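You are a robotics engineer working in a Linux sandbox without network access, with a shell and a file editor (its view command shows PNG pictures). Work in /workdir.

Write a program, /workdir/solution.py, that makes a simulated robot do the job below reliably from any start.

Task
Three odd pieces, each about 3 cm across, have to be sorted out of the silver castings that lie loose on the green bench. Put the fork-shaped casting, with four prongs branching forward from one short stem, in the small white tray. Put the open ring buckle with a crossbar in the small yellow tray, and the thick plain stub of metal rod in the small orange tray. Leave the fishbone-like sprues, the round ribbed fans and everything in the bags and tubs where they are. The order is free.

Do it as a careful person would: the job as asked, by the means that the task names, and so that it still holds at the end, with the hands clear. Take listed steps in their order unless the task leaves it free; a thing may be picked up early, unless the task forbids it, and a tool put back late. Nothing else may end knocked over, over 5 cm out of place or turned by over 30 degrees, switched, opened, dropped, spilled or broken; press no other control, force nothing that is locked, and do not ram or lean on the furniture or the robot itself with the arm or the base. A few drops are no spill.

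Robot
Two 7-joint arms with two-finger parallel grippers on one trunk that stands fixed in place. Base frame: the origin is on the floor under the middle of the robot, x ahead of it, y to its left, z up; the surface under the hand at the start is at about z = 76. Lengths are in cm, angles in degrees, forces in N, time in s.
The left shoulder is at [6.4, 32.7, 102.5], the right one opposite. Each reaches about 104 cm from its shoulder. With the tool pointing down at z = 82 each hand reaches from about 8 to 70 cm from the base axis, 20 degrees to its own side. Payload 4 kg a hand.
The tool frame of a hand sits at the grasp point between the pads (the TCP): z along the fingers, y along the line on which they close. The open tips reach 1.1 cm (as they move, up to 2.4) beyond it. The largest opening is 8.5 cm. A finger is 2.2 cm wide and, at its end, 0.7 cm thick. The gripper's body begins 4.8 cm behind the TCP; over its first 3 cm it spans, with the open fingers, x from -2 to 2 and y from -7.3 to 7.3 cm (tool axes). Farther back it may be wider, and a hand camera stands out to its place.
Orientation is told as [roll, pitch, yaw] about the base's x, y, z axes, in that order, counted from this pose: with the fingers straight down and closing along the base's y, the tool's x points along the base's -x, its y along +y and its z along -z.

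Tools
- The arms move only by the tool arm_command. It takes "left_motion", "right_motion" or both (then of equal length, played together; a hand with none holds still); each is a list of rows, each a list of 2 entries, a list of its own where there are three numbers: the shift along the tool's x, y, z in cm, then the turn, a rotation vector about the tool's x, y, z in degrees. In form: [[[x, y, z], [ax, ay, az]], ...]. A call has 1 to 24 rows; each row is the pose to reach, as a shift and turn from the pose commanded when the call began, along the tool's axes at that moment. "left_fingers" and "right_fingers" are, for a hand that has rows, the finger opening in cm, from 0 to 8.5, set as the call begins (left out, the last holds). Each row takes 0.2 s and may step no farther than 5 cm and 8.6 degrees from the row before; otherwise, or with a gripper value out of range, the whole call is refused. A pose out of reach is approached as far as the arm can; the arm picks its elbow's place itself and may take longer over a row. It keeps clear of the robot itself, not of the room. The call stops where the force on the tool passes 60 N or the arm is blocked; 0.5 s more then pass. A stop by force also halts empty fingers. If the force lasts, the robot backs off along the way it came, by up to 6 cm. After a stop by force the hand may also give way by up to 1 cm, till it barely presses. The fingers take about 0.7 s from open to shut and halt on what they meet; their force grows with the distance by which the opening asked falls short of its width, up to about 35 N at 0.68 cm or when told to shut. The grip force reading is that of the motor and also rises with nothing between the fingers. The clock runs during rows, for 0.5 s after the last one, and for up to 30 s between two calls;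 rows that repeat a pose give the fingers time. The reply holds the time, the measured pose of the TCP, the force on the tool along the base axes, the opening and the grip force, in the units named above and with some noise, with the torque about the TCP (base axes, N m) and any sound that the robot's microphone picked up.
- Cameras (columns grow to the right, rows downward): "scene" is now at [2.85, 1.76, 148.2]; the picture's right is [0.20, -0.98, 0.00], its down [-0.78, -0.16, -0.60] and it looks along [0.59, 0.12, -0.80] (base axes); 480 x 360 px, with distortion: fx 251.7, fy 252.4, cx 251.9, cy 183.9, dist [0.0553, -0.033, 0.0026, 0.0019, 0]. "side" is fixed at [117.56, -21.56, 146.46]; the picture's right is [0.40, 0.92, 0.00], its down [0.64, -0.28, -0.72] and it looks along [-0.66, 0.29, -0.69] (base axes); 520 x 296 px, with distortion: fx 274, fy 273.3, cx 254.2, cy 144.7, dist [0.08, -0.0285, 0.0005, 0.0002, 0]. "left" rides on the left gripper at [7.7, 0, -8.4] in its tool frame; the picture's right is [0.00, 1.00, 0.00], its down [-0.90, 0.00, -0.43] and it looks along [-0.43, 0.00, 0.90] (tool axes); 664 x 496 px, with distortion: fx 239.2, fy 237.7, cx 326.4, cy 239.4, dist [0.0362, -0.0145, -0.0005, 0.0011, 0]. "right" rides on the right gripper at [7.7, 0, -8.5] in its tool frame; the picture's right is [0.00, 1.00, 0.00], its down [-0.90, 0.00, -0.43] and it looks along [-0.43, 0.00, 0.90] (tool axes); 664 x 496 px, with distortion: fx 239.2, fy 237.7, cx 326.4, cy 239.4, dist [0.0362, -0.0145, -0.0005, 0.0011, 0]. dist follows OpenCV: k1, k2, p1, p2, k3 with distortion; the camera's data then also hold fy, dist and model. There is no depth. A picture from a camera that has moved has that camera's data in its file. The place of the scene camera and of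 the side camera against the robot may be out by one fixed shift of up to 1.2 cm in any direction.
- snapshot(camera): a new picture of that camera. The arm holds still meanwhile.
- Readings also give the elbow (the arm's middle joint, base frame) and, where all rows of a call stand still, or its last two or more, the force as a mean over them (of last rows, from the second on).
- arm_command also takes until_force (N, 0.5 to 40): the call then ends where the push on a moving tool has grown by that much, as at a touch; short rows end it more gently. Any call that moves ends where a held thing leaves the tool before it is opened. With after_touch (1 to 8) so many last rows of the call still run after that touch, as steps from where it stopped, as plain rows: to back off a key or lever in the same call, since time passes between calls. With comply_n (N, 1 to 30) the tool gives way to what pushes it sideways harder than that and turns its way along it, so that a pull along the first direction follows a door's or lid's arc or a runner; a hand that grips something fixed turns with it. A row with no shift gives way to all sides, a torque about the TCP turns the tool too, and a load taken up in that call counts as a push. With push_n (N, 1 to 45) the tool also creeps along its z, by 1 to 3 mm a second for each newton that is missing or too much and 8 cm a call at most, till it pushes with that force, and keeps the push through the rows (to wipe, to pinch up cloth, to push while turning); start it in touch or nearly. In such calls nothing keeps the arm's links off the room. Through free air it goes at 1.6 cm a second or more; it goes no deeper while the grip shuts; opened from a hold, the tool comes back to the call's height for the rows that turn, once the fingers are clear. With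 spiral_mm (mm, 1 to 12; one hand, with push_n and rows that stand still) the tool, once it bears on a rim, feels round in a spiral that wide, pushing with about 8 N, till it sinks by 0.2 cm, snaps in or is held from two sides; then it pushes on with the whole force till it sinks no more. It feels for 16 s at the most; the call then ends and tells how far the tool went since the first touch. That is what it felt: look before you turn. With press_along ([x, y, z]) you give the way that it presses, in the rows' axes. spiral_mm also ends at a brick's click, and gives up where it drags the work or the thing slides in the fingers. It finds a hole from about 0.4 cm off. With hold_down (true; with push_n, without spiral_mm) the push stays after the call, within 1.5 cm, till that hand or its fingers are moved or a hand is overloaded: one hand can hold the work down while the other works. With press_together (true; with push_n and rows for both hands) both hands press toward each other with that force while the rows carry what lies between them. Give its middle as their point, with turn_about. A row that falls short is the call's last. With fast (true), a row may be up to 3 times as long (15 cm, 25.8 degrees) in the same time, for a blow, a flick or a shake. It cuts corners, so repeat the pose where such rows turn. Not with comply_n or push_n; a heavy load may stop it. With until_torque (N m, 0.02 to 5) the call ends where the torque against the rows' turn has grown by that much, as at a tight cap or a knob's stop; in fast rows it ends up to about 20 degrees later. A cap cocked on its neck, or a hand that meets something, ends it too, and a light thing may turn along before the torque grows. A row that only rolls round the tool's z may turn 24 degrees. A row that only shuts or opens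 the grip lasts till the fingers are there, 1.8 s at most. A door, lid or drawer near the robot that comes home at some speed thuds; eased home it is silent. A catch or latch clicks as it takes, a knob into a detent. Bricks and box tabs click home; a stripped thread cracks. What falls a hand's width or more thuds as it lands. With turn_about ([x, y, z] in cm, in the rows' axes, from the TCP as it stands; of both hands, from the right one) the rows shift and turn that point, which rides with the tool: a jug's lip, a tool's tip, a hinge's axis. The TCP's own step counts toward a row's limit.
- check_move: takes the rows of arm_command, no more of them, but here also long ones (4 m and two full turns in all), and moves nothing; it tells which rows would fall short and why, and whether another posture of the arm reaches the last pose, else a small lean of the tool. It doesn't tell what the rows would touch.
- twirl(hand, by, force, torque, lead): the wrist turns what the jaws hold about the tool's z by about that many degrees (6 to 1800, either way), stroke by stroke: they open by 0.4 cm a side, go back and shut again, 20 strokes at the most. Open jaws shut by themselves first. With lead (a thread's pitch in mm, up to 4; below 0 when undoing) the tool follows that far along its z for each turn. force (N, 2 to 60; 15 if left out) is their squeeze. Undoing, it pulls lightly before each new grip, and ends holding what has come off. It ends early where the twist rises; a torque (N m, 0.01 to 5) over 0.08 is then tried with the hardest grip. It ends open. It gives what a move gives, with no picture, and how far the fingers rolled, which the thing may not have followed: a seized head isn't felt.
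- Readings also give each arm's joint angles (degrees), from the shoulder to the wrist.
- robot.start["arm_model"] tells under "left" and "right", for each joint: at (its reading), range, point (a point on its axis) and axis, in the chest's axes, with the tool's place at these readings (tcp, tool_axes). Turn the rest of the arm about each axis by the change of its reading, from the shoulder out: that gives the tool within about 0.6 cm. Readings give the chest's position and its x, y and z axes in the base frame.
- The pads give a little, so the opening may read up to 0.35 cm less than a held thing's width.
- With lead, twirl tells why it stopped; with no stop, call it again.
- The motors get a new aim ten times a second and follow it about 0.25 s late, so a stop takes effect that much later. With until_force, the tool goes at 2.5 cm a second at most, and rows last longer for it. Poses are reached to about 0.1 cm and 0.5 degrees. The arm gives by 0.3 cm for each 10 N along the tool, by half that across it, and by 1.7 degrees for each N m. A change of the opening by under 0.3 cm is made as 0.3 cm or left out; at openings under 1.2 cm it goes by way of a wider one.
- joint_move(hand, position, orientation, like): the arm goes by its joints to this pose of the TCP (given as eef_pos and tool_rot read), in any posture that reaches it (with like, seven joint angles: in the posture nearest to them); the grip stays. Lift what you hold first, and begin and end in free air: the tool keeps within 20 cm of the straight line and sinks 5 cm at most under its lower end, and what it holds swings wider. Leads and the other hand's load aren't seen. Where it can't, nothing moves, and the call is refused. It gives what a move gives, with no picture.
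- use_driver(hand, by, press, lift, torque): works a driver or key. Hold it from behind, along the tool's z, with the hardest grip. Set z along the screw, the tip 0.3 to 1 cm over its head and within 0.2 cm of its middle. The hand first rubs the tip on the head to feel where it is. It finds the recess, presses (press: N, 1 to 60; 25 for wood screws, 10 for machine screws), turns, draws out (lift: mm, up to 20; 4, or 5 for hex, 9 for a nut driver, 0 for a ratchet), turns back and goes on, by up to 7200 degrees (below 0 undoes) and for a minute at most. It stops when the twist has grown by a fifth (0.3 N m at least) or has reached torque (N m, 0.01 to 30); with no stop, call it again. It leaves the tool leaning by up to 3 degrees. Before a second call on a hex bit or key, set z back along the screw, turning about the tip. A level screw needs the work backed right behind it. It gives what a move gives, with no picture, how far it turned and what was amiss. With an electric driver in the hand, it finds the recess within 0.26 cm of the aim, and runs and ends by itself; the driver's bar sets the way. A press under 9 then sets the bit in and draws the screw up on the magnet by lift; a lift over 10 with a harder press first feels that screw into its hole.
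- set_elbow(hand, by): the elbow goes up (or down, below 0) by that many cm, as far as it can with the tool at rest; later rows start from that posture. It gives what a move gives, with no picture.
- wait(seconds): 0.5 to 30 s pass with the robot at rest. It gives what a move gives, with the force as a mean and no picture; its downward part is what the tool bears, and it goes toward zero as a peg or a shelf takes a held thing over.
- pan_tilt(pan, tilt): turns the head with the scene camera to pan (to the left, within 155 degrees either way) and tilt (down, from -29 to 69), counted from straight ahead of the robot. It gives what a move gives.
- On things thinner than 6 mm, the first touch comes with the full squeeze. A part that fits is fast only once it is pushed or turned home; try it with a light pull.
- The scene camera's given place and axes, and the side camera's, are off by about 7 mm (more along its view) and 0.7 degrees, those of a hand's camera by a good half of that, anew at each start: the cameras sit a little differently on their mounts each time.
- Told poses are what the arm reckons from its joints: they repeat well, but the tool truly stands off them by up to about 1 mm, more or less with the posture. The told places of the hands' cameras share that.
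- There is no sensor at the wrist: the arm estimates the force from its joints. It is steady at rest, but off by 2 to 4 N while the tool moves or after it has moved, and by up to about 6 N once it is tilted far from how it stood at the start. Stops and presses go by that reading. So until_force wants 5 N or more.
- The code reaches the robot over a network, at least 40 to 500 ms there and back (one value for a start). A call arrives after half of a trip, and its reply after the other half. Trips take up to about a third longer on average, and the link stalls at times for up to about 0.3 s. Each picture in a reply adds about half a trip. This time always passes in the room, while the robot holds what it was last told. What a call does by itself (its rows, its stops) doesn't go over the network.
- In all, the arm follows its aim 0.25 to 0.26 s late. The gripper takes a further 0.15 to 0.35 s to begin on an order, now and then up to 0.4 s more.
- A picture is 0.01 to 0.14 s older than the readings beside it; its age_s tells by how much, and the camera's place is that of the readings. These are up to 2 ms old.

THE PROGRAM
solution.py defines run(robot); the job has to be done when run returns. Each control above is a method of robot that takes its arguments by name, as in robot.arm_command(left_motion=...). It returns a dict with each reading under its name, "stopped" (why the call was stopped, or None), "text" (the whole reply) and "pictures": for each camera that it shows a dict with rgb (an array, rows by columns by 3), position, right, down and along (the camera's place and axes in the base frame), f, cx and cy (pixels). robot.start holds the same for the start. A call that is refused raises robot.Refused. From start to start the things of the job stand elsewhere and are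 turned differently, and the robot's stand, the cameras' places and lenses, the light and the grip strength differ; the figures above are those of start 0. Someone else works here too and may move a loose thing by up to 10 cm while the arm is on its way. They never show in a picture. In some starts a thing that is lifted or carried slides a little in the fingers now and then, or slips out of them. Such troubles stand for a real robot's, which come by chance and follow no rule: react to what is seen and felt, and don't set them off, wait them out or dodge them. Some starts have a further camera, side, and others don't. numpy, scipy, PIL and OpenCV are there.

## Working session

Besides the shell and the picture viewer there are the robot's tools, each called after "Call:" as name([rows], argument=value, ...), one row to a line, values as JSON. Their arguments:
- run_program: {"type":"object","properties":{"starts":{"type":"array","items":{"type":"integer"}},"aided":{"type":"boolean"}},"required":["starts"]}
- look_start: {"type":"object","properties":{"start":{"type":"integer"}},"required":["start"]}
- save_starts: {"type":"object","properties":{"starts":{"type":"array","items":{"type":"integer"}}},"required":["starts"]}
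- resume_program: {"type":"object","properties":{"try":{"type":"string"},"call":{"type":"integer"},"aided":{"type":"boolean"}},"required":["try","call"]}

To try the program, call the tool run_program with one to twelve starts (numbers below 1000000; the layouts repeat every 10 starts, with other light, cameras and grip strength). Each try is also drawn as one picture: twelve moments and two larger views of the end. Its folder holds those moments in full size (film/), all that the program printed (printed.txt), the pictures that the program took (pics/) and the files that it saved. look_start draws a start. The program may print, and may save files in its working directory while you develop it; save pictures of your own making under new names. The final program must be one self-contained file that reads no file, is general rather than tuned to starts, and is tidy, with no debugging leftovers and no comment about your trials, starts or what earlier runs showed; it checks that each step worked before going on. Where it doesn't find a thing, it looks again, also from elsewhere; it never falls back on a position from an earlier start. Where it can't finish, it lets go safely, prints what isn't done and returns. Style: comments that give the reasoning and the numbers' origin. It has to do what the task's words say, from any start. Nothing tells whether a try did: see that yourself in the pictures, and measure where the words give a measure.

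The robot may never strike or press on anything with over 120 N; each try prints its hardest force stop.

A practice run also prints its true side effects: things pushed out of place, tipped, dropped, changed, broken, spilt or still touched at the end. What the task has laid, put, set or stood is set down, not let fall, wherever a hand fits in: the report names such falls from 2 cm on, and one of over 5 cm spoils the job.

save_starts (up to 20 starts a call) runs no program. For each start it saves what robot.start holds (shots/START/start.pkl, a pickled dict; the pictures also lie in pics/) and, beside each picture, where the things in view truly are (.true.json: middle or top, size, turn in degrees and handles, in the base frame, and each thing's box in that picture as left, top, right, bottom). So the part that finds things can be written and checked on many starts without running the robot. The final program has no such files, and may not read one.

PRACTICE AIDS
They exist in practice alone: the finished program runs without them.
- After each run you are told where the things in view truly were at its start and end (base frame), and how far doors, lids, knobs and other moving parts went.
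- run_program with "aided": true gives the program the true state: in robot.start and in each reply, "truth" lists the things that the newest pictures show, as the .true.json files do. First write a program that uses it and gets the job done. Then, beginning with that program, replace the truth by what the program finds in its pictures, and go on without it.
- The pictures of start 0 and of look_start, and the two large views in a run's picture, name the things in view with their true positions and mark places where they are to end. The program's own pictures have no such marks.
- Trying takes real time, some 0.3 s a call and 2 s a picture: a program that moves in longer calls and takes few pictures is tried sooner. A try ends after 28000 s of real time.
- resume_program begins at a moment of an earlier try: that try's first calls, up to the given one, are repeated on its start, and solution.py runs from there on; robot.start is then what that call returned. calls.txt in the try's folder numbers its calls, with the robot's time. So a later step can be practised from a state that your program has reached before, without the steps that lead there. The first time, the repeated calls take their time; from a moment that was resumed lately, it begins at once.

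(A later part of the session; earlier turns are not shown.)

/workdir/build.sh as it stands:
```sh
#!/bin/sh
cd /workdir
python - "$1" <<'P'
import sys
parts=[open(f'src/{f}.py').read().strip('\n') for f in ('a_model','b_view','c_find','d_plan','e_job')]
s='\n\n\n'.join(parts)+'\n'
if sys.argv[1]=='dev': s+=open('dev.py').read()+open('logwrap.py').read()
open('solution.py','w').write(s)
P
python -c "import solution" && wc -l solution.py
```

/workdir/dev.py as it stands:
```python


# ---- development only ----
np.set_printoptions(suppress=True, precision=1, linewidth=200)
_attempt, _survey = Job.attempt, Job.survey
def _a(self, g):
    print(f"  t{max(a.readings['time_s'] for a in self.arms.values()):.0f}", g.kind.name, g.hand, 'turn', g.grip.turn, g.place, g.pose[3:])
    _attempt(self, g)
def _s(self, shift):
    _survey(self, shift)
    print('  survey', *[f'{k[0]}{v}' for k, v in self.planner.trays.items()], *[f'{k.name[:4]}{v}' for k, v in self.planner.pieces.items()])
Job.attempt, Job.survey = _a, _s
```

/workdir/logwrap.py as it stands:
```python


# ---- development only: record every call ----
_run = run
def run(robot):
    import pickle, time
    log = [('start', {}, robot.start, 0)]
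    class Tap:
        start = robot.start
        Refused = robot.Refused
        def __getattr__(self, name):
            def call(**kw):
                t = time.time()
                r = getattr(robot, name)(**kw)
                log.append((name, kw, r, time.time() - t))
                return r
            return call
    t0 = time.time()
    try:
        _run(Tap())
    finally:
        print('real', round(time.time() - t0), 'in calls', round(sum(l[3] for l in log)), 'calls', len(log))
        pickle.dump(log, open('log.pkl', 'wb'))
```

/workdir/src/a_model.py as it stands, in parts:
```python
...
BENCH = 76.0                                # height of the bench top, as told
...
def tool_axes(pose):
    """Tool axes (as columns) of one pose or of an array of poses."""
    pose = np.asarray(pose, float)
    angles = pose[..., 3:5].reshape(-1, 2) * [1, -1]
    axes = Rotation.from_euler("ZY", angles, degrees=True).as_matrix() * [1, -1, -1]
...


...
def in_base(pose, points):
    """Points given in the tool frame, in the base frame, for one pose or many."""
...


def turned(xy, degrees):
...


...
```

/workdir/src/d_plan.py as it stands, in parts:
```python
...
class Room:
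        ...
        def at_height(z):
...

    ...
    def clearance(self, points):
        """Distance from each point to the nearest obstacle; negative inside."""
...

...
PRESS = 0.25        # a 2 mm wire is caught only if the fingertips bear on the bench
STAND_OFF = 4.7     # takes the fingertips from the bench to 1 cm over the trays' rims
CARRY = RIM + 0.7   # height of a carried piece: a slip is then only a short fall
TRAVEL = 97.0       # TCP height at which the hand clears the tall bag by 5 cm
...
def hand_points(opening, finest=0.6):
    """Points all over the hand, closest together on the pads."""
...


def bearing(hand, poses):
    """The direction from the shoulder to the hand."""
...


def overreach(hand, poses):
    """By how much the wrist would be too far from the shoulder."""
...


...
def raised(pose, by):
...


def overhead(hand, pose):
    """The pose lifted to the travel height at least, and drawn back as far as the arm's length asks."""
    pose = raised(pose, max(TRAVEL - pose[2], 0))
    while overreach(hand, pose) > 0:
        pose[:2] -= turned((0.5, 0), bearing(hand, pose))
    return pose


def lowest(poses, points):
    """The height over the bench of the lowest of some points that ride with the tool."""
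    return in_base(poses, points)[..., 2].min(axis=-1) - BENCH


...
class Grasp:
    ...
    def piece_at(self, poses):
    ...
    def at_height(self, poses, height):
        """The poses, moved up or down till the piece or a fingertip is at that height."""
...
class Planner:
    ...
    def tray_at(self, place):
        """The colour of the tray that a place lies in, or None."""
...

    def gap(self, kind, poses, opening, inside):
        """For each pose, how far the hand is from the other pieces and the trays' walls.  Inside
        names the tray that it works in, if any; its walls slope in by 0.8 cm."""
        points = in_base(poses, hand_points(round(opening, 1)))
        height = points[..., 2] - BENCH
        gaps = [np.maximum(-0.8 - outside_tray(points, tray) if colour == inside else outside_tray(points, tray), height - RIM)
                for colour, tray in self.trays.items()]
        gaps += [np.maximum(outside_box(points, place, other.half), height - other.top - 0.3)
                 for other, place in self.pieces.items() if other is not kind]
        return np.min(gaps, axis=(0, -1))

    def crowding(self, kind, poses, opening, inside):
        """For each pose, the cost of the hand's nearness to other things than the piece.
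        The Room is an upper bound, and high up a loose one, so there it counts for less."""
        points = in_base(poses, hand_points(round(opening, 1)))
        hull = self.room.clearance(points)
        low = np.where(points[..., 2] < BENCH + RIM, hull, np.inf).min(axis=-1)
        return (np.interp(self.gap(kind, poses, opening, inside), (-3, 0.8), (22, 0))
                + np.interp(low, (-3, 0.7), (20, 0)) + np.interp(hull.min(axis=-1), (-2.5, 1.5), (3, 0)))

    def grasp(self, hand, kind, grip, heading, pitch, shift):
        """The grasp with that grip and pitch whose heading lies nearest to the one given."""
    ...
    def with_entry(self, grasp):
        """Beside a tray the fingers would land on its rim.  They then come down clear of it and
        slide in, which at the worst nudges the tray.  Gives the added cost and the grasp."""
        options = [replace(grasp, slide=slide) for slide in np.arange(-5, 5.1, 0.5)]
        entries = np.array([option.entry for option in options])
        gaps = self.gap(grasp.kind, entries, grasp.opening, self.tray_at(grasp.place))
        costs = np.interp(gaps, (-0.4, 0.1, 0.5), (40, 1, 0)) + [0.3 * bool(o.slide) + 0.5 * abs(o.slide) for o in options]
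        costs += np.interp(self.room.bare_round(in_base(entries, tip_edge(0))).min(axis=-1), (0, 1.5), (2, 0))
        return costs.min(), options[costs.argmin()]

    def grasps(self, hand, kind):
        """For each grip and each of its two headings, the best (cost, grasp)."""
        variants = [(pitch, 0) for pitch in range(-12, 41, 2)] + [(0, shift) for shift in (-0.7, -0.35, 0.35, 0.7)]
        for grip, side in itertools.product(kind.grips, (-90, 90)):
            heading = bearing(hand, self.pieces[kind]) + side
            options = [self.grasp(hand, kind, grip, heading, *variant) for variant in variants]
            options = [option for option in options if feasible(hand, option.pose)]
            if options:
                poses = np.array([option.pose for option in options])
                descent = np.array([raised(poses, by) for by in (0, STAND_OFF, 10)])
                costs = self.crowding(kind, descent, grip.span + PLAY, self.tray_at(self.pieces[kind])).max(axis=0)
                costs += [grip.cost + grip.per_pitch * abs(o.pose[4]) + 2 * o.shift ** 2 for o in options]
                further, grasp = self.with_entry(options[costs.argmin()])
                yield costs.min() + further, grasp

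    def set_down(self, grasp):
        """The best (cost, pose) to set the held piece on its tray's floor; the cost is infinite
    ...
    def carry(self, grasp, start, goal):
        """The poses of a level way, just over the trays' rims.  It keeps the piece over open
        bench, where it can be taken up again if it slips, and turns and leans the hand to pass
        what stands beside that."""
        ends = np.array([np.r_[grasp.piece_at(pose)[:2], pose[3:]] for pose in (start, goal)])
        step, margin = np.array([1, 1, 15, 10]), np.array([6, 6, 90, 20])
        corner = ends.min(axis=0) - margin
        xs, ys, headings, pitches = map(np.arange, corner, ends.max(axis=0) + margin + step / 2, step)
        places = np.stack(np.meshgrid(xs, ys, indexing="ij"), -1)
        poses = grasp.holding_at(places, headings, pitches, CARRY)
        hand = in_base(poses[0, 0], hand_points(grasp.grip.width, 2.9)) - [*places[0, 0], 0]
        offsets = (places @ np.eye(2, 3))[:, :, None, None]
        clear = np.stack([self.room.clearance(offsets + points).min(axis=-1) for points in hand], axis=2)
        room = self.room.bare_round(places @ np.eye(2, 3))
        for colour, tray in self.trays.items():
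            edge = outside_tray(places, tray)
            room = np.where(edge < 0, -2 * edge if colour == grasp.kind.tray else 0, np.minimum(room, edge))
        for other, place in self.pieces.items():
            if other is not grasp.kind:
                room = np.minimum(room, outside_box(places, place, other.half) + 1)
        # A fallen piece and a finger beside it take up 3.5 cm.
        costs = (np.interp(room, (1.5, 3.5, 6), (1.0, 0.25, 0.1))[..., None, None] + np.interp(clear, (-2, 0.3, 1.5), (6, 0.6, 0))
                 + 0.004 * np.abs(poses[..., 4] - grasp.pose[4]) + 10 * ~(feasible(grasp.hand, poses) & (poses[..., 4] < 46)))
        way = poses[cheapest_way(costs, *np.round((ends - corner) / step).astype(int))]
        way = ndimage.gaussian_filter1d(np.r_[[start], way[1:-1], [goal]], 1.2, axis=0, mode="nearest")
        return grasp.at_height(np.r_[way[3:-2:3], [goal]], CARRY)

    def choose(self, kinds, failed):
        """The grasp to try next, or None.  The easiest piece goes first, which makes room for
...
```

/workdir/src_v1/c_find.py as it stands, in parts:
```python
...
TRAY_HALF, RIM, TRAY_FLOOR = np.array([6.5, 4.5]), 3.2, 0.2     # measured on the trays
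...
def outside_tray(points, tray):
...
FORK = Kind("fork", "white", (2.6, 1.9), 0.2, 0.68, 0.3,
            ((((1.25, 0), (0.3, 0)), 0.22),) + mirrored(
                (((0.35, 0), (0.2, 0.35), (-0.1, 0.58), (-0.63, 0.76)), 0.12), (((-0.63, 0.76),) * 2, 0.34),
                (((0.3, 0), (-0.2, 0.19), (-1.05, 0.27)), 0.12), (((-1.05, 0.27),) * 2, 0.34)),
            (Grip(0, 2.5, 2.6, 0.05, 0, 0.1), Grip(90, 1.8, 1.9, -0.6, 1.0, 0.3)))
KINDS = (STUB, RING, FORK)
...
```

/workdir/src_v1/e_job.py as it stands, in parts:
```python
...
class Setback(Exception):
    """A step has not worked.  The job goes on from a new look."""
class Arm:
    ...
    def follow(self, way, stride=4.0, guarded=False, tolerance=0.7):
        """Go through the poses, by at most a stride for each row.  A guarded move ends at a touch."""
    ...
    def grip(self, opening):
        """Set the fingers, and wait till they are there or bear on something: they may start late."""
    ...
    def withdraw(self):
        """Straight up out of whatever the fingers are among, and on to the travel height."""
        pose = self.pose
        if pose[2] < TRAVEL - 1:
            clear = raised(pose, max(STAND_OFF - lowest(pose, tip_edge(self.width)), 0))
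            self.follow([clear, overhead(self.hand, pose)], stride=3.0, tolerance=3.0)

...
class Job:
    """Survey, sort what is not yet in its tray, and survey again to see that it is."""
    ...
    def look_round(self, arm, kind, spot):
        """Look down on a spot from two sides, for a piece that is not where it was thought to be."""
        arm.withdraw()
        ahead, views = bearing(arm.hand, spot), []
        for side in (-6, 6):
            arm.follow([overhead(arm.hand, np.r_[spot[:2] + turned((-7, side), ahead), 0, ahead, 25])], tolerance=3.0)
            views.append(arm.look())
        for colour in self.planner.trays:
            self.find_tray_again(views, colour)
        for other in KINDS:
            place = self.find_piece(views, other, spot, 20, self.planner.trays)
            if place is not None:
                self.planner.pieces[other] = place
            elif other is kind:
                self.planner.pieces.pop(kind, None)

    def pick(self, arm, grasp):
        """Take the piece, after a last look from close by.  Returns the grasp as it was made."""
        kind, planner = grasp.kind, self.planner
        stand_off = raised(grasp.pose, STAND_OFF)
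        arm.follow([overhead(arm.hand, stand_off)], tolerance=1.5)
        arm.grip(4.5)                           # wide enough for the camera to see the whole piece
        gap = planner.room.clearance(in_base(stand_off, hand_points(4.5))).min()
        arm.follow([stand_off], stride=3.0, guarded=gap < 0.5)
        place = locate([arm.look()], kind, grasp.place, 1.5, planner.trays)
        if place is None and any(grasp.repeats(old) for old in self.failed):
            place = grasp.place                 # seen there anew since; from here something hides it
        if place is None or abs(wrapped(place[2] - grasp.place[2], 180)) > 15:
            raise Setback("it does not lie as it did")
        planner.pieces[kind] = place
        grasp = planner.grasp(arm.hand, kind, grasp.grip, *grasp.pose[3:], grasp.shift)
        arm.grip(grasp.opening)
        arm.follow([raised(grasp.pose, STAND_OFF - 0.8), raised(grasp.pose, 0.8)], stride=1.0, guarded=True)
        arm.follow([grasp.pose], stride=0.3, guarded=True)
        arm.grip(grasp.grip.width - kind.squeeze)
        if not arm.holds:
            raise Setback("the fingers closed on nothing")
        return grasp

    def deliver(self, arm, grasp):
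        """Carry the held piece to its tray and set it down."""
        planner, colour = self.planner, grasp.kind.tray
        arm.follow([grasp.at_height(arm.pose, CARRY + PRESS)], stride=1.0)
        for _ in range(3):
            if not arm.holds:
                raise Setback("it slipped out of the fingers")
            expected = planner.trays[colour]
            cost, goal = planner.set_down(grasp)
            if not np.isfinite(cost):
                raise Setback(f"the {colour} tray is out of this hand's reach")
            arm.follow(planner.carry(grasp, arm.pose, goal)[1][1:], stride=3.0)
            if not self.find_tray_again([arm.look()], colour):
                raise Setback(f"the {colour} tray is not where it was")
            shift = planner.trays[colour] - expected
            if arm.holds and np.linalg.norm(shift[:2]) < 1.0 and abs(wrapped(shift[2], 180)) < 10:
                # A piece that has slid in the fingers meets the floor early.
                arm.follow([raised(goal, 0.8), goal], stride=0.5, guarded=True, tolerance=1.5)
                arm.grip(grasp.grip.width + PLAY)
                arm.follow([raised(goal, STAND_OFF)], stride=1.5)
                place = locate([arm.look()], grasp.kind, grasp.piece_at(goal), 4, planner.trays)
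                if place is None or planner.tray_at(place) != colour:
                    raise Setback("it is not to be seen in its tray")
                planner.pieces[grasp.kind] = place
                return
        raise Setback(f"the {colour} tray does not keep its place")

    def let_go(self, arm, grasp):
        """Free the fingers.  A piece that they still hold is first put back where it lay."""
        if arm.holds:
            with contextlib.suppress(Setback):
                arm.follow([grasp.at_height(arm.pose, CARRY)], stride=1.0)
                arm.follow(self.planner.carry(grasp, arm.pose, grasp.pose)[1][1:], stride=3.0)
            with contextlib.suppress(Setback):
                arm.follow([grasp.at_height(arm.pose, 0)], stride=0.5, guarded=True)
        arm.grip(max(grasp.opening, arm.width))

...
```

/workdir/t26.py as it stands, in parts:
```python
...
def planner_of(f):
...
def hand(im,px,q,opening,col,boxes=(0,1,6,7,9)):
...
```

View /workdir/view/m.png

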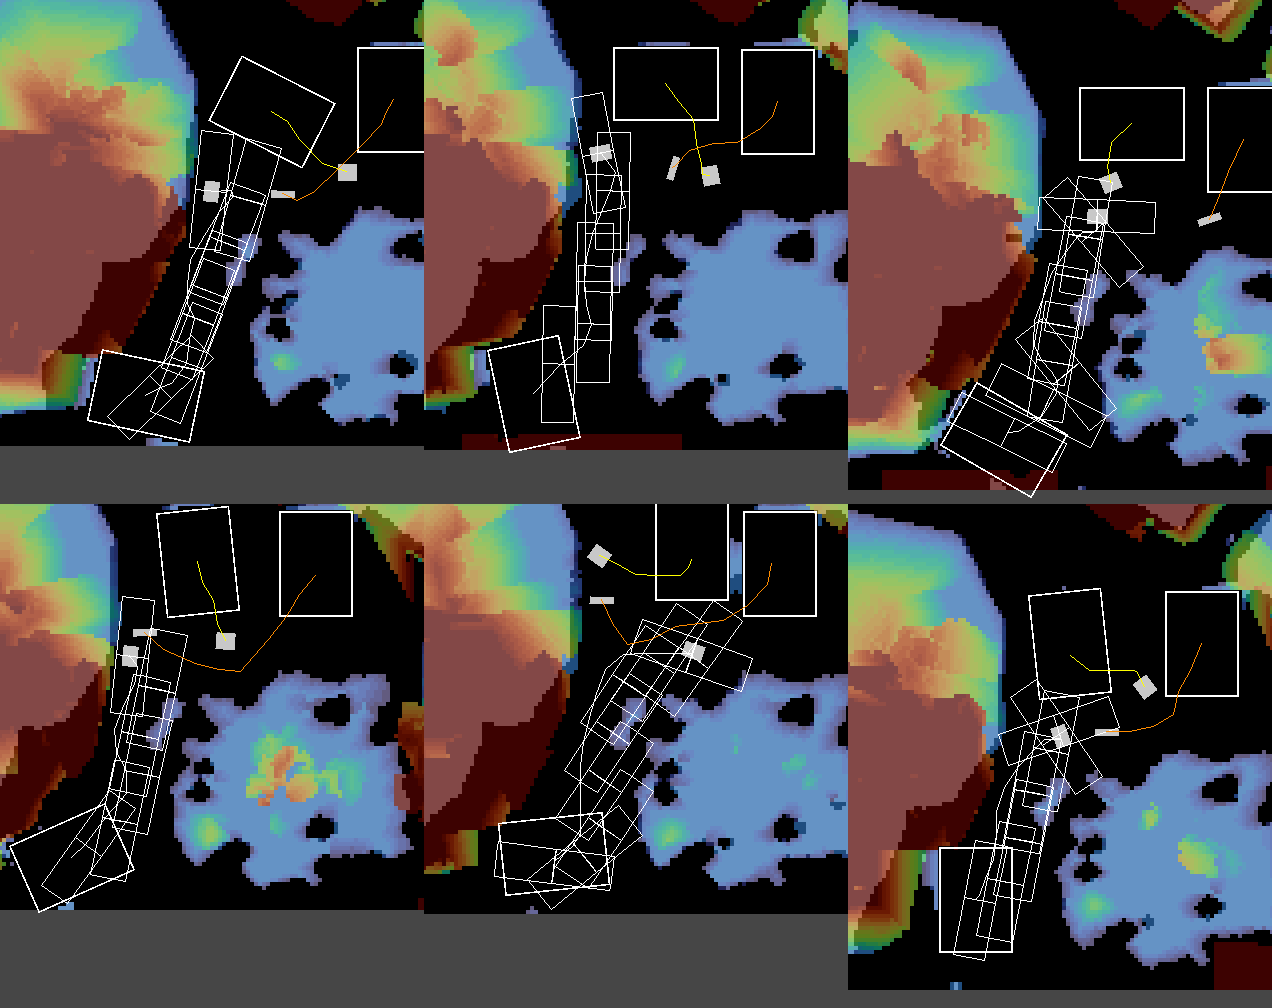

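```bash
cd /workdir && python - <<'P'
p='src/d_plan.py'; s=open(p).read()
a=s.index('def overhead('); b=s.index('def lowest(')
s=s[:a]+'''def backed(poses, by):
    """Poses drawn back along the fingers, till they have risen by so much."""
    fingers = tool_axes(poses)[..., 2]
    return poses + (by * fingers / fingers[..., 2:]) @ np.eye(3, 5)


def overhead(hand, pose):
    """The pose backed to the travel height at least, and drawn in as far as the arm's length asks."""
    pose = backed(pose, max(TRAVEL - pose[2], 0))
    while overreach(hand, pose) > 0:
        pose[:2] -= turned((0.5, 0), bearing(hand, pose))
    return pose


'''+s[b:]
s=s.replace('''    def gap(self, kind, poses, opening, inside):
        """For each pose, how far the hand is from the other pieces and the trays' walls.  Inside
        names the tray that it works in, if any; its walls slope in by 0.8 cm."""
        points = in_base(poses, hand_points(round(opening, 1)))
''','''    def gap(self, kind, points, inside):
        """How far each set of points is from the other pieces and the trays' walls.  Inside
        names the tray that the hand works in, if any; its walls slope in by 0.8 cm."""
''')
s=s.replace("self.gap(kind, poses, opening, inside)","self.gap(kind, points, inside)")
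s=s.replace('''        gaps = self.gap(grasp.kind, entries, grasp.opening, self.tray_at(grasp.place))
''','''        points = in_base(entries, np.r_[hand_points(round(grasp.opening, 1)), grasp.corners])
        gaps = self.gap(grasp.kind, points, self.tray_at(grasp.place))
''')
s=s.replace("descent = np.array([raised(poses, by) for by in (0, STAND_OFF, 10)])","descent = np.array([backed(poses, by) for by in (0, STAND_OFF, 10)])")
s=s.replace("for pitch in range(-12, 41, 2)]","for pitch in range(-24, 41, 2)]")
open(p,'w').write(s)

p='src/e_job.py'; s=open(p).read()
s=s.replace('''        """Straight up out of whatever the fingers are among, and on to the travel height."""''','''        """Draw the fingers straight out of whatever they are among, and on to the travel height."""''')
s=s.replace("clear = raised(pose, max(STAND_OFF","clear = backed(pose, max(STAND_OFF")
s=s.replace("turned((-7, side), ahead), 0, ahead, 25]","turned((-7, side), ahead), TRAVEL, ahead, 25]")
s=s.replace("stand_off = raised(grasp.pose, STAND_OFF)","stand_off = backed(grasp.pose, STAND_OFF)")
s=s.replace('''        grasp = planner.grasp(arm.hand, kind, grasp.grip, *grasp.pose[3:], grasp.shift)
        arm.grip(grasp.opening)
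        arm.follow([raised(grasp.pose, STAND_OFF - 0.8), raised(grasp.pose, 0.8)], stride=1.0, guarded=True)
''','''        _, grasp = planner.with_entry(planner.grasp(arm.hand, kind, grasp.grip, *grasp.pose[3:], grasp.shift))
        arm.grip(grasp.opening)
        entry = raised(grasp.entry, 0.8)
        arm.follow([backed(entry, RIM), entry, raised(grasp.pose, 0.8)], stride=1.0, guarded=True)
''')
s=s.replace('''        arm.follow([grasp.at_height(arm.pose, CARRY + PRESS)], stride=1.0)
        for _ in range(3):
''','''        entry = raised(grasp.entry, 0.8)
        arm.follow([raised(grasp.pose, 0.8), entry, grasp.at_height(backed(entry, RIM), CARRY)], stride=1.0)
        for _ in range(3):
''')
s=s.replace("planner.carry(grasp, arm.pose, goal)[1][1:]","planner.carry(grasp, arm.pose, goal)")
s=s.replace("self.planner.carry(grasp, arm.pose, grasp.pose)[1][1:]","self.planner.carry(grasp, arm.pose, grasp.entry)")
open(p,'w').write(s)
P
cat > t27.py <<'P'
import time
exec(open('t26.py').read().split("if __name__")[0])
np.set_printoptions(precision=1)
def desc(pl,G):
    pts=in_base(np.array([backed(G.pose,b) for b in (0,4.7,10)]),hand_points(round(G.opening,1))); h=pl.room.clearance(pts)
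    low=np.where(pts[...,2]<BENCH+RIM,h,99).min()
    return f'{G.hand[0]} turn {G.grip.turn} h{G.pose[3]:.0f} p{G.pose[4]:.0f} sh{G.shift} sl{G.slide} gap {pl.gap(G.kind,pts[0],pl.tray_at(G.place)):.1f} low {low:.1f} hull {h.min(-1)}'
if __name__=='__main__':
  for s in (40,31,32,43,34,35,36,47,48,39):
    pl,S,V,TT,T=planner_of(f'runs/010_start{s}'); print(s)
    for k in KINDS:
        G=pl.choose([k],[]); print('  ',k.name[:4],desc(pl,G))
    c,goal=pl.set_down(G); way=pl.carry(G,G.pose,goal); P=G.piece_at(way); old=pl.pieces[FORK]
    for i in range(len(way)//4,len(way)-2,2):
        pl.pieces[FORK]=np.r_[P[i,:2],old[2]+way[i,3]-G.pose[3]]; H=pl.choose([FORK],[]); print('     drop',P[i,:2],way[i,3:].round(),desc(pl,H))
P
python t27.py
```

```text
40
   rod  l turn 115 h-63 p4 sh0 sl0.0 gap 0.4 low 0.5 hull [0.2 1.5 3.5]
   ring l turn 0 h-4 p8 sh0 sl0.0 gap 1.5 low 4.7 hull [4.2 6.  9. ]
   fork l turn 0 h-96 p0 sh-0.35 sl0.0 gap 0.1 low 1.0 hull [-0.9 -0.3  1.5]
     drop [66.2 16. ] [-102.  -20.] l turn 0 h-102 p0 sh0 sl0.0 gap 3.6 low 1.7 hull [-1.3 -1.3  0.9]
     drop [60.3 16.9] [-102.  -19.] l turn 0 h-102 p-2 sh0 sl0.0 gap 1.4 low 2.0 hull [-0.8 -0.7  1.8]
     drop [55.2 15.7] [-102.  -10.] l turn 0 h-102 p0 sh-0.35 sl0.0 gap 0.5 low 3.2 hull [1.2 1.2 3.8]
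     drop [49.7 20.1] [-104.   -7.] r turn 90 h166 p0 sh-0.7 sl1.5 gap -0.3 low 3.7 hull [ 0.7 -0.   2.9]
31
   rod  l turn 90 h-84 p4 sh0 sl0.0 gap 0.6 low 2.6 hull [1.3 2.6 4.4]
   ring l turn 0 h86 p0 sh0 sl0.0 gap 2.0 low 4.0 hull [2.8 4.  8.5]
   fork r turn 90 h11 p0 sh0 sl0.0 gap 0.4 low 3.2 hull [3.2 4.3 6.5]
     drop [65.8  3.3] [-79.  -3.] l turn 0 h11 p0 sh0 sl0.0 gap 1.9 low 1.5 hull [1.5 3.7 6.9]
     drop [65.7  8.3] [-79. -13.] l turn 0 h11 p0 sh0 sl0.0 gap 1.0 low 1.9 hull [1.7 2.6 5.3]
     drop [64.6 13.6] [-79. -20.] l turn 90 h-79 p0 sh0 sl0.0 gap 3.7 low 0.8 hull [0.5 1.7 3.5]
     drop [58.8 16.5] [-79. -20.] l turn 0 h11 p0 sh-0.35 sl0.0 gap 6.4 low 0.7 hull [-2.2 -2.9 -1.4]
     drop [53.1 15.8] [-79. -17.] r turn 0 h11 p0 sh0 sl0.0 gap 3.9 low 1.5 hull [-1.2 -0.8  2. ]
     drop [49.9 13.6] [-62.  -0.] l turn 90 h-62 p0 sh0 sl0.0 gap 3.2 low 1.2 hull [0.9 2.  3.9]
     drop [47.7 13.7] [-4.  0.] r turn 0 h86 p2 sh0 sl0.0 gap 0.5 low 2.1 hull [0.6 2.1 4.8]
32
   rod  r turn 90 h109 p-10 sh0 sl0.0 gap 0.8 low 1.4 hull [1.1 3.5 7.2]
   ring r turn 0 h22 p4 sh0 sl0.0 gap 0.6 low 5.4 hull [3.  4.6 6.7]
   fork l turn 0 h-2 p0 sh0 sl0.0 gap 1.9 low 3.8 hull [1.1 2.2 4. ]
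     drop [59.5  4.5] [-101.  -11.] l turn 0 h-101 p0 sh0 sl0.0 gap 3.8 low 2.1 hull [-0.4  0.3  2. ]
     drop [54.4  7. ] [-101.  -20.] l turn 0 h-101 p0 sh0 sl0.0 gap 5.9 low 1.8 hull [-1.3 -0.9  0.8]
     drop [48.5  8.3] [-101.  -19.] l turn 0 h-101 p-2 sh0 sl0.0 gap 2.7 low 3.2 hull [-0.5  0.2  2. ]
     drop [45.  6.] [-76. -10.] r turn 0 h-76 p0 sh0 sl0.0 gap 1.4 low 4.0 hull [1.5 1.3 3.5]
     drop [42.2  5.4] [-28. -10.] l turn 0 h-28 p0 sh0 sl0.0 gap 2.2 low 2.5 hull [1.4 2.  4.4]
43
   rod  r turn 90 h-17 p4 sh0 sl0.0 gap 1.0 low 6.3 hull [4.7 6.6 9.6]
   ring l turn 0 h-79 p8 sh0 sl0.0 gap 2.0 low 3.0 hull [2.9 5.2 9.1]
   fork l turn 90 h-79 p0 sh-0.35 sl0.0 gap 1.2 low 0.8 hull [0.8 1.8 3.8]
     drop [65.2  9.2] [-91. -10.] l turn 90 h-91 p0 sh-0.35 sl0.0 gap 3.9 low 1.3 hull [0.6 1.8 3.7]
     drop [59.3 11.1] [-91. -10.] l turn 90 h-91 p0 sh0 sl0.0 gap 3.7 low 2.2 hull [-1.1 -0.4  1.5]
     drop [53.3 11.1] [-91. -10.] l turn 90 h-91 p0 sh0 sl0.0 gap 1.3 low 2.5 hull [-0.1 -0.1  2.3]
     drop [48.3 11.5] [-91.  -0.] l turn 90 h-91 p0 sh0 sl0.0 gap 0.5 low 5.7 hull [1.7 1.7 3.9]
34
   rod  r turn 90 h-62 p0 sh0 sl0.0 gap 1.1 low 2.1 hull [1.9 4.3 8.1]
   ring r turn 90 h-28 p4 sh0 sl0.0 gap 0.5 low 3.0 hull [2.8 3.  5.2]
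   fork l turn 90 h-4 p8 sh0 sl0.0 gap 3.8 low 0.9 hull [-0.7  0.   2.2]
     drop [71.6  2.5] [44. 28.] l turn 0 h-46 p4 sh0 sl0.0 gap 3.9 low 1.8 hull [-0.4  1.1  3.8]
     drop [65.7  5.8] [44. 28.] l turn 0 h-46 p0 sh0 sl0.0 gap 6.2 low 0.7 hull [-2.2 -1.7 -0.2]
     drop [59.8  7.5] [44. 28.] l turn 90 h-136 p0 sh0 sl0.0 gap 1.3 low 1.8 hull [-0.5 -0.5  1.7]
     drop [53.8  7.5] [44. 28.] l turn 0 h-46 p0 sh-0.7 sl2.5 gap -1.5 low 4.4 hull [ 0.1 -0.5  1.5]
     drop [49.4  7.5] [33. 19.] l turn 90 h-147 p0 sh0 sl0.0 gap 0.5 low 4.6 hull [2.8 3.7 5.7]
35
   rod  r turn 90 h-92 p12 sh0 sl0.0 gap 0.7 low 2.6 hull [2.6 4.9 7.6]
   ring r turn 0 h-0 p10 sh0 sl0.0 gap 0.8 low 3.6 hull [3.6 4.8 8. ]
   fork l turn 0 h-96 p-2 sh0 sl0.0 gap 2.6 low 1.4 hull [-0.3 -0.2  1.9]
     drop [59.   6.3] [-111.  -12.] l turn 0 h-111 p0 sh0 sl0.0 gap 5.4 low 2.2 hull [-0.5 -0.3  1.8]
     drop [53.  8.] [-111.  -12.] l turn 0 h-111 p-2 sh0 sl0.0 gap 2.3 low 2.8 hull [0.5 1.  3.3]
     drop [48.   8.1] [-111.   -2.] r turn 90 h159 p0 sh0.7 sl0.0 gap 0.6 low 5.0 hull [-0.1 -0.5  1.6]
     drop [43.1 10.6] [-118.   -2.] r turn 90 h152 p0 sh-0.35 sl0.0 gap 0.6 low 3.8 hull [-0.1  0.5  3. ]
36
   rod  r turn 90 h90 p2 sh0 sl0.0 gap 0.8 low 2.8 hull [2.8 5.2 8.9]
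   ring r turn 0 h127 p0 sh-0.35 sl0.0 gap 0.4 low 5.4 hull [4.5 7.  9.9]
   fork l turn 90 h19 p0 sh0 sl0.0 gap 1.5 low 3.7 hull [1.8 1.7 4.1]
     drop [60.9  8. ] [-101.   -9.] l turn 90 h-101 p0 sh0 sl0.0 gap 1.5 low 1.4 hull [0.9 1.7 3.9]
     drop [56.  11.9] [-101.  -20.] l turn 90 h-101 p0 sh0 sl0.0 gap 2.7 low 2.0 hull [-1.4 -1.2  1.1]
     drop [50.  12.9] [-101.  -20.] l turn 0 h-11 p0 sh-0.7 sl0.0 gap 0.5 low 1.6 hull [-2.5 -3.3 -1.5]
     drop [44.7 14.2] [-101.  -13.] l turn 90 h-101 p0 sh0 sl0.0 gap 0.2 low 5.0 hull [0.3 0.3 2.7]
47
   rod  r turn 0 h-6 p0 sh0 sl0.0 gap 2.4 low 3.9 hull [3.5 5.3 8.8]
   ring l turn 0 h-22 p0 sh0 sl0.0 gap 0.8 low 0.3 hull [0.3 1.1 3. ]
   fork l turn 0 h-71 p-8 sh0 sl0.0 gap 0.8 low -0.2 hull [-0.2  1.7  2.9]
     drop [57.1 10.7] [-106.  -18.] l turn 0 h-106 p-2 sh0 sl0.0 gap 3.7 low 2.0 hull [-0.3  0.5  2.3]
     drop [51.2 12.7] [-107.  -18.] l turn 0 h-107 p0 sh0 sl0.0 gap 0.5 low 2.3 hull [-0.9 -0.6  1.7]
     drop [45.3 13.7] [-107.  -18.] l turn 90 h-17 p0 sh0.35 sl-5.0 gap -0.9 low 3.6 hull [-1.3 -1.2  1.6]
48
   rod  r turn 65 h63 p32 sh0 sl0.0 gap 1.3 low 0.4 hull [0.4 2.9 7.5]
   ring l turn 0 h-36 p24 sh0 sl0.0 gap 2.0 low -0.4 hull [-0.4  2.   4.6]
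   fork r turn 0 h-19 p8 sh0 sl0.0 gap 3.5 low 3.4 hull [2.8 5.1 8.4]
     drop [72.6  6.5] [56. 21.] l turn 0 h-124 p-6 sh0 sl0.0 gap 2.3 low 3.0 hull [1.6 2.  4.4]
     drop [67.8  9.9] [56. 28.] l turn 0 h-124 p-22 sh0 sl0.0 gap 5.7 low 2.5 hull [1.3 2.9 4.6]
     drop [61.8 11.5] [56. 28.] l turn 0 h-124 p-16 sh0 sl0.0 gap 3.2 low 1.5 hull [1.4 2.5 4.3]
     drop [55.8 11.8] [56. 28.] l turn 0 h-124 p0 sh0.7 sl0.0 gap 0.5 low 3.6 hull [0.3 0.3 2.9]
     drop [50.1 11.9] [56. 25.] r turn 90 h146 p0 sh-0.7 sl0.5 gap 0.1 low 5.3 hull [1.6 0.7 2.8]
39
   rod  r turn 90 h4 p24 sh0 sl0.0 gap 0.5 low 1.4 hull [-0.2  0.5  1.9]
   ring l turn 0 h-11 p8 sh0 sl0.0 gap 2.9 low 4.3 hull [3.5 5.2 7.1]
   fork l turn 0 h-43 p6 sh0 sl0.0 gap 0.6 low 0.0 hull [-0.6  0.1  2.2]
     drop [68.8  9.1] [-88.  -7.] l turn 0 h-88 p-2 sh0 sl0.0 gap 2.7 low 1.1 hull [0.3 1.4 3.4]
     drop [63.5 11.4] [-88. -14.] l turn 0 h-88 p0 sh0 sl0.0 gap 5.2 low 1.9 hull [-1.2 -0.4  0.5]
     drop [57.6 11.4] [-88. -13.] l turn 0 h-88 p-2 sh0 sl0.0 gap 1.7 low 2.3 hull [0.5 0.6 2.5]
     drop [52.5 11.4] [-88.  -4.] l turn 90 h2 p0 sh-0.7 sl0.5 gap 0.4 low 3.8 hull [0.9 0.6 2.5]
     drop [47.6 12.3] [-81.   3.] l turn 90 h9 p0 sh0 sl0.0 gap 0.6 low 4.8 hull [1.7 1.7 6.3]
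```

```bash
cd /workdir && python - <<'P'
p='src/d_plan.py'; s=open(p).read()
s=s.replace("np.interp(hull.min(axis=-1), (-2.5, 1.5), (3, 0))","np.interp(hull.min(axis=-1), (-4, -0.3, 1.5), (17, 1.4, 0))")
open(p,'w').write(s)
s=open('build.sh').read()
s=s.replace("if sys.argv[1]=='dev': s+=","if sys.argv[1]=='drop': s+=open('drop.py').read()\nif sys.argv[1] in('dev','drop'): s+=")
open('build.sh','w').write(s)
s=open('dev.py').read()
s=s.replace("g.place, g.pose[3:])","g.place, g.pose[3:], g.shift, g.slide)").replace("    _attempt(self, g)","    _attempt(self, g)")
s+='''_print = print
def print(*a): _print(*[x[:90] if isinstance(x, str) else x for x in a])
'''
open('dev.py','w').write(s)
P
cat > drop.py <<'P'


# ---- development only: let each piece fall once at an awkward place ----
_deliver, _dropped = Job.deliver, set()
def _d(self, arm, grasp):
    if grasp.kind in _dropped:
        return _deliver(self, arm, grasp)
    _dropped.add(grasp.kind)
    rng = np.random.default_rng(int(abs(arm.pose).sum() * 1000))
    entry = raised(grasp.entry, 0.8)
    arm.follow([raised(grasp.pose, 0.8), entry, grasp.at_height(backed(entry, RIM), CARRY)], stride=1.0)
    way = np.r_[[arm.pose], self.planner.carry(grasp, arm.pose, self.planner.set_down(grasp)[1])]
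    fine = np.concatenate([np.linspace(a, b, 11)[1:] for a, b in zip(way, way[1:])])
    edge = outside_tray(grasp.piece_at(fine), self.planner.trays[grasp.kind.tray])
    limit = rng.uniform(0.3, 2.0) if grasp.kind is not FORK or rng.random() < 0.3 else rng.uniform(3, max(edge[0] - 4, 3.1))
    i = int(np.argmax(edge < limit))
    arm.follow(np.r_[way[1:i // 10 + 1], fine[i:i + 1]], stride=3.0)
    arm.grip(grasp.opening)
    raise Setback(f"DROPPED at {grasp.piece_at(fine[i]).round(1)} edge {edge[i]:.1f}")
Job.deliver = _d
P
python t27.py | grep -v "^   r" | head -60; ./build.sh drop
```

```text
40
   fork l turn 0 h-96 p-2 sh0 sl0.5 gap 0.1 low 0.7 hull [-0.8 -0.1  1.5]
     drop [67.2 15.5] [-105.  -22.] l turn 0 h-105 p-22 sh0 sl0.0 gap 3.1 low 1.6 hull [1.6 2.9 4.8]
     drop [61.2 17.9] [-105.  -22.] l turn 0 h-105 p-24 sh0 sl0.0 gap 1.6 low 2.9 hull [1.2 3.4 4.1]
     drop [55.2 19.2] [-105.  -22.] l turn 90 h-15 p2 sh0 sl1.0 gap 0.4 low 4.5 hull [-1.5 -1.4 -0.3]
     drop [49.7 20.1] [-105.  -18.] r turn 90 h165 p0 sh-0.7 sl1.0 gap -0.2 low 3.7 hull [0.8 0.  2.9]
31
   fork r turn 90 h11 p0 sh0 sl0.0 gap 0.4 low 3.2 hull [3.2 4.3 6.5]
     drop [64.8  2.6] [-1.  0.] r turn 90 h-1 p0 sh0 sl0.0 gap 1.8 low 1.6 hull [1.2 3.2 6. ]
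     drop [59.1  7.9] [-1.  0.] l turn 0 h89 p0 sh-0.35 sl-1.0 gap 4.6 low -0.5 hull [-0.5  0.2  4.6]
     drop [53.1 11.7] [-1.  0.] l turn 90 h-1 p0 sh-0.35 sl-1.0 gap 4.7 low 0.4 hull [0.4 1.1 3. ]
     drop [47.1 14. ] [-1.  0.] l turn 0 h89 p0 sh0.35 sl0.0 gap 0.4 low 2.3 hull [0.7 1.9 4.4]
     drop [41.8 18. ] [-1. -7.] r turn 90 h-1 p0 sh0.35 sl-2.0 gap -0.5 low 4.2 hull [0.5 0.5 3.3]
32
   fork l turn 0 h-2 p0 sh0 sl0.0 gap 1.9 low 3.8 hull [1.1 2.2 4. ]
     drop [59.5  4.5] [-101.  -11.] l turn 0 h-101 p0 sh-0.35 sl0.0 gap 3.5 low 1.8 hull [-0.2  0.6  2.4]
     drop [54.4  7. ] [-101.  -20.] l turn 0 h-101 p-24 sh0 sl0.0 gap 5.4 low 2.0 hull [1.5 2.8 4.6]
     drop [48.5  8.3] [-101.  -19.] l turn 0 h-101 p-18 sh0 sl0.0 gap 2.9 low 3.4 hull [1.3 3.1 4.8]
     drop [45.  6.] [-76. -10.] r turn 0 h-76 p0 sh0 sl0.0 gap 1.4 low 4.0 hull [1.5 1.3 3.5]
     drop [42.2  5.4] [-28. -10.] l turn 0 h-28 p0 sh0 sl0.0 gap 2.2 low 2.5 hull [1.4 2.  4.4]
43
   fork l turn 90 h-79 p0 sh-0.35 sl0.0 gap 1.2 low 0.8 hull [0.8 1.8 3.8]
     drop [65.2  9.2] [-91. -10.] l turn 90 h-91 p0 sh-0.35 sl0.0 gap 3.9 low 1.3 hull [0.6 1.8 3.7]
     drop [59.3 11.1] [-91. -10.] l turn 90 h-91 p0 sh-0.7 sl0.0 gap 3.7 low 1.6 hull [-0.6  0.1  2.2]
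     drop [53.3 11.1] [-91. -10.] l turn 90 h-91 p0 sh0 sl0.0 gap 1.3 low 2.5 hull [-0.1 -0.1  2.3]
     drop [48.3 11.5] [-91.  -0.] l turn 90 h-91 p0 sh0 sl0.0 gap 0.5 low 5.7 hull [1.7 1.7 3.9]
34
   fork r turn 0 h86 p28 sh0 sl0.0 gap 0.4 low 1.9 hull [1.9 4.8 8.6]
     drop [66.8  5.2] [74. 28.] l turn 0 h-106 p-2 sh0 sl0.0 gap 6.3 low 1.7 hull [-0.3  0.3  2.7]
     drop [60.8  7.2] [74. 28.] l turn 0 h-106 p0 sh-0.35 sl0.0 gap 2.4 low 1.8 hull [0.  0.  2.2]
     drop [54.8  7.5] [74. 28.] r turn 90 h-16 p0 sh-0.7 sl0.5 gap 0.4 low 4.4 hull [-0.4 -1.1  0.9]
35
   fork l turn 0 h-96 p-2 sh0 sl0.0 gap 2.6 low 1.4 hull [-0.3 -0.2  1.9]
     drop [59.   6.3] [-111.  -12.] l turn 0 h-111 p-8 sh0 sl0.0 gap 5.2 low 2.6 hull [0.3 1.2 2.8]
     drop [53.  8.] [-111.  -12.] l turn 0 h-111 p-2 sh0 sl0.0 gap 2.3 low 2.8 hull [0.5 1.  3.3]
     drop [48.   8.1] [-111.   -2.] r turn 90 h159 p0 sh0.7 sl0.0 gap 0.6 low 5.0 hull [-0.1 -0.5  1.6]
     drop [43.1 10.6] [-118.   -2.] r turn 90 h152 p0 sh-0.35 sl0.0 gap 0.6 low 3.8 hull [-0.1  0.5  3. ]
36
   fork l turn 90 h19 p0 sh0 sl0.0 gap 1.5 low 3.7 hull [1.8 1.7 4.1]
     drop [60.9  8. ] [-101.   -9.] l turn 90 h-101 p0 sh0 sl0.0 gap 1.5 low 1.4 hull [0.9 1.7 3.9]
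     drop [56.  11.9] [-101.  -20.] l turn 90 h-101 p-10 sh0 sl0.0 gap 2.6 low 1.7 hull [-0.3  1.   2.5]
     drop [50.  12.9] [-101.  -20.] l turn 0 h-11 p0 sh-0.35 sl0.0 gap 0.3 low 1.9 hull [-2.4 -3.1 -1.4]
     drop [44.7 14.2] [-101.  -13.] l turn 90 h-101 p0 sh0 sl0.0 gap 0.2 low 5.0 hull [0.3 0.3 2.7]
47
   fork l turn 0 h-71 p-8 sh0 sl0.0 gap 0.8 low -0.2 hull [-0.2  1.7  2.9]
     drop [57.1 10.7] [-106.  -18.] l turn 0 h-106 p-2 sh0 sl0.0 gap 3.7 low 2.0 hull [-0.3  0.5  2.3]
     drop [51.2 12.7] [-107.  -18.] l turn 0 h-107 p-6 sh0 sl0.0 gap 0.4 low 2.7 hull [-0.3  0.4  2.3]
     drop [45.3 13.7] [-107.  -18.] l turn 90 h-17 p0 sh0.7 sl-5.0 gap -0.8 low 3.5 hull [-1.  -1.   1.9]
48
   fork r turn 0 h-19 p8 sh0 sl0.0 gap 3.5 low 3.4 hull [2.8 5.1 8.4]
     drop [72.6  6.5] [56. 21.] l turn 0 h-124 p-6 sh0 sl0.0 gap 2.3 low 3.0 hull [1.6 2.  4.4]
     drop [67.8  9.9] [56. 28.] l turn 0 h-124 p-22 sh0 sl0.0 gap 5.7 low 2.5 hull [1.3 2.9 4.6]
     drop [61.8 11.5] [56. 28.] l turn 0 h-124 p-16 sh0 sl0.0 gap 3.2 low 1.5 hull [1.4 2.5 4.3]
     drop [55.8 11.8] [56. 28.] l turn 0 h-124 p0 sh0.7 sl0.0 gap 0.5 low 3.6 hull [0.3 0.3 2.9]
     drop [50.1 11.9] [56. 25.] r turn 90 h146 p0 sh-0.7 sl0.5 gap 0.1 low 5.3 hull [1.6 0.7 2.8]
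39
   fork l turn 0 h-43 p6 sh0 sl0.0 gap 0.6 low 0.0 hull [-0.6  0.1  2.2]
     drop [68.8  9.1] [-88.  -7.] l turn 0 h-88 p-2 sh0 sl0.0 gap 2.7 low 1.1 hull [0.3 1.4 3.4]
     drop [63.5 11.4] [-88. -14.] l turn 0 h-88 p-24 sh0 sl0.0 gap 4.8 low 2.1 hull [1.3 3.1 4.6]
     drop [57.6 11.4] [-88. -13.] l turn 0 h-88 p-2 sh0 sl0.0 gap 1.7 low 2.3 hull [0.5 0.6 2.5]
1123 solution.py
```

```bash
cd /workdir && sed -i 's/(1.0, 0.25, 0.1))/(1.0, 0.13, 0.04))/; s/+ 0.004 \* np.abs(poses\[..., 4\] - grasp.pose\[4\])/+ 0.002 * np.abs(poses[..., 4] - grasp.pose[4])/' src/d_plan.py && python t26.py runs/010_start31 runs/010_start34 runs/010_start39 runs/010_start47 | grep -A2 fork; ./build.sh drop
```

```text
010_start31 fork right 90 0.7s 6.3s slide 0.0 [11.  0.] [-1.  0.] 23
  bare [4.9 3.7 4.  4.6 4.5 4.5 4.5 3.8 3.8 4.1 4.  4.1 4.  3.7 3.4 4.6 4.1 3.7 3.7 5.6 6.1 5.3 4.1]
  hull [ 4.3  4.3  4.2  3.1  2.5  2.1  2.5  2.5  3.3  3.8  3.4  2.3  1.8  1.9  1.5  2.3  2.4  1.9  1.7  1.7  2.3  1.2 -0.3]
--
010_start34 fork right 0 0.6s 2.4s slide 0.0 [86. 28.] [74. 28.] 11
  bare [4.9 5.5 4.1 3.7 3.2 4.3 5.9 7.6 8.7 8.8 6.8]
  hull [2.2 3.5 1.9 1.5 1.5 2.  2.7 3.5 4.2 5.4 5.2]
--
010_start39 fork left 0 0.5s 2.4s slide 0.0 [-43.   6.] [-31.   6.] 15
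  bare [4.1 6.6 5.5 4.1 3.9 4.  3.5 3.4 4.2 5.9 6.5 6.9 7.4 7.  6. ]
  hull [0.5 1.5 2.8 2.1 2.  2.1 1.5 1.6 2.1 2.1 2.8 4.1 4.2 2.3 1.8]
--
010_start47 fork left 0 0.7s 1.8s slide 0.0 [-71.  -8.] [-107.   -8.] 10
  bare [2.6 4.7 4.5 4.2 3.6 3.9 5.5 7.  6.1 5.2]
  hull [0.9 3.3 3.  2.2 2.  1.7 2.2 3.1 2.9 2.2]
1123 solution.py
```

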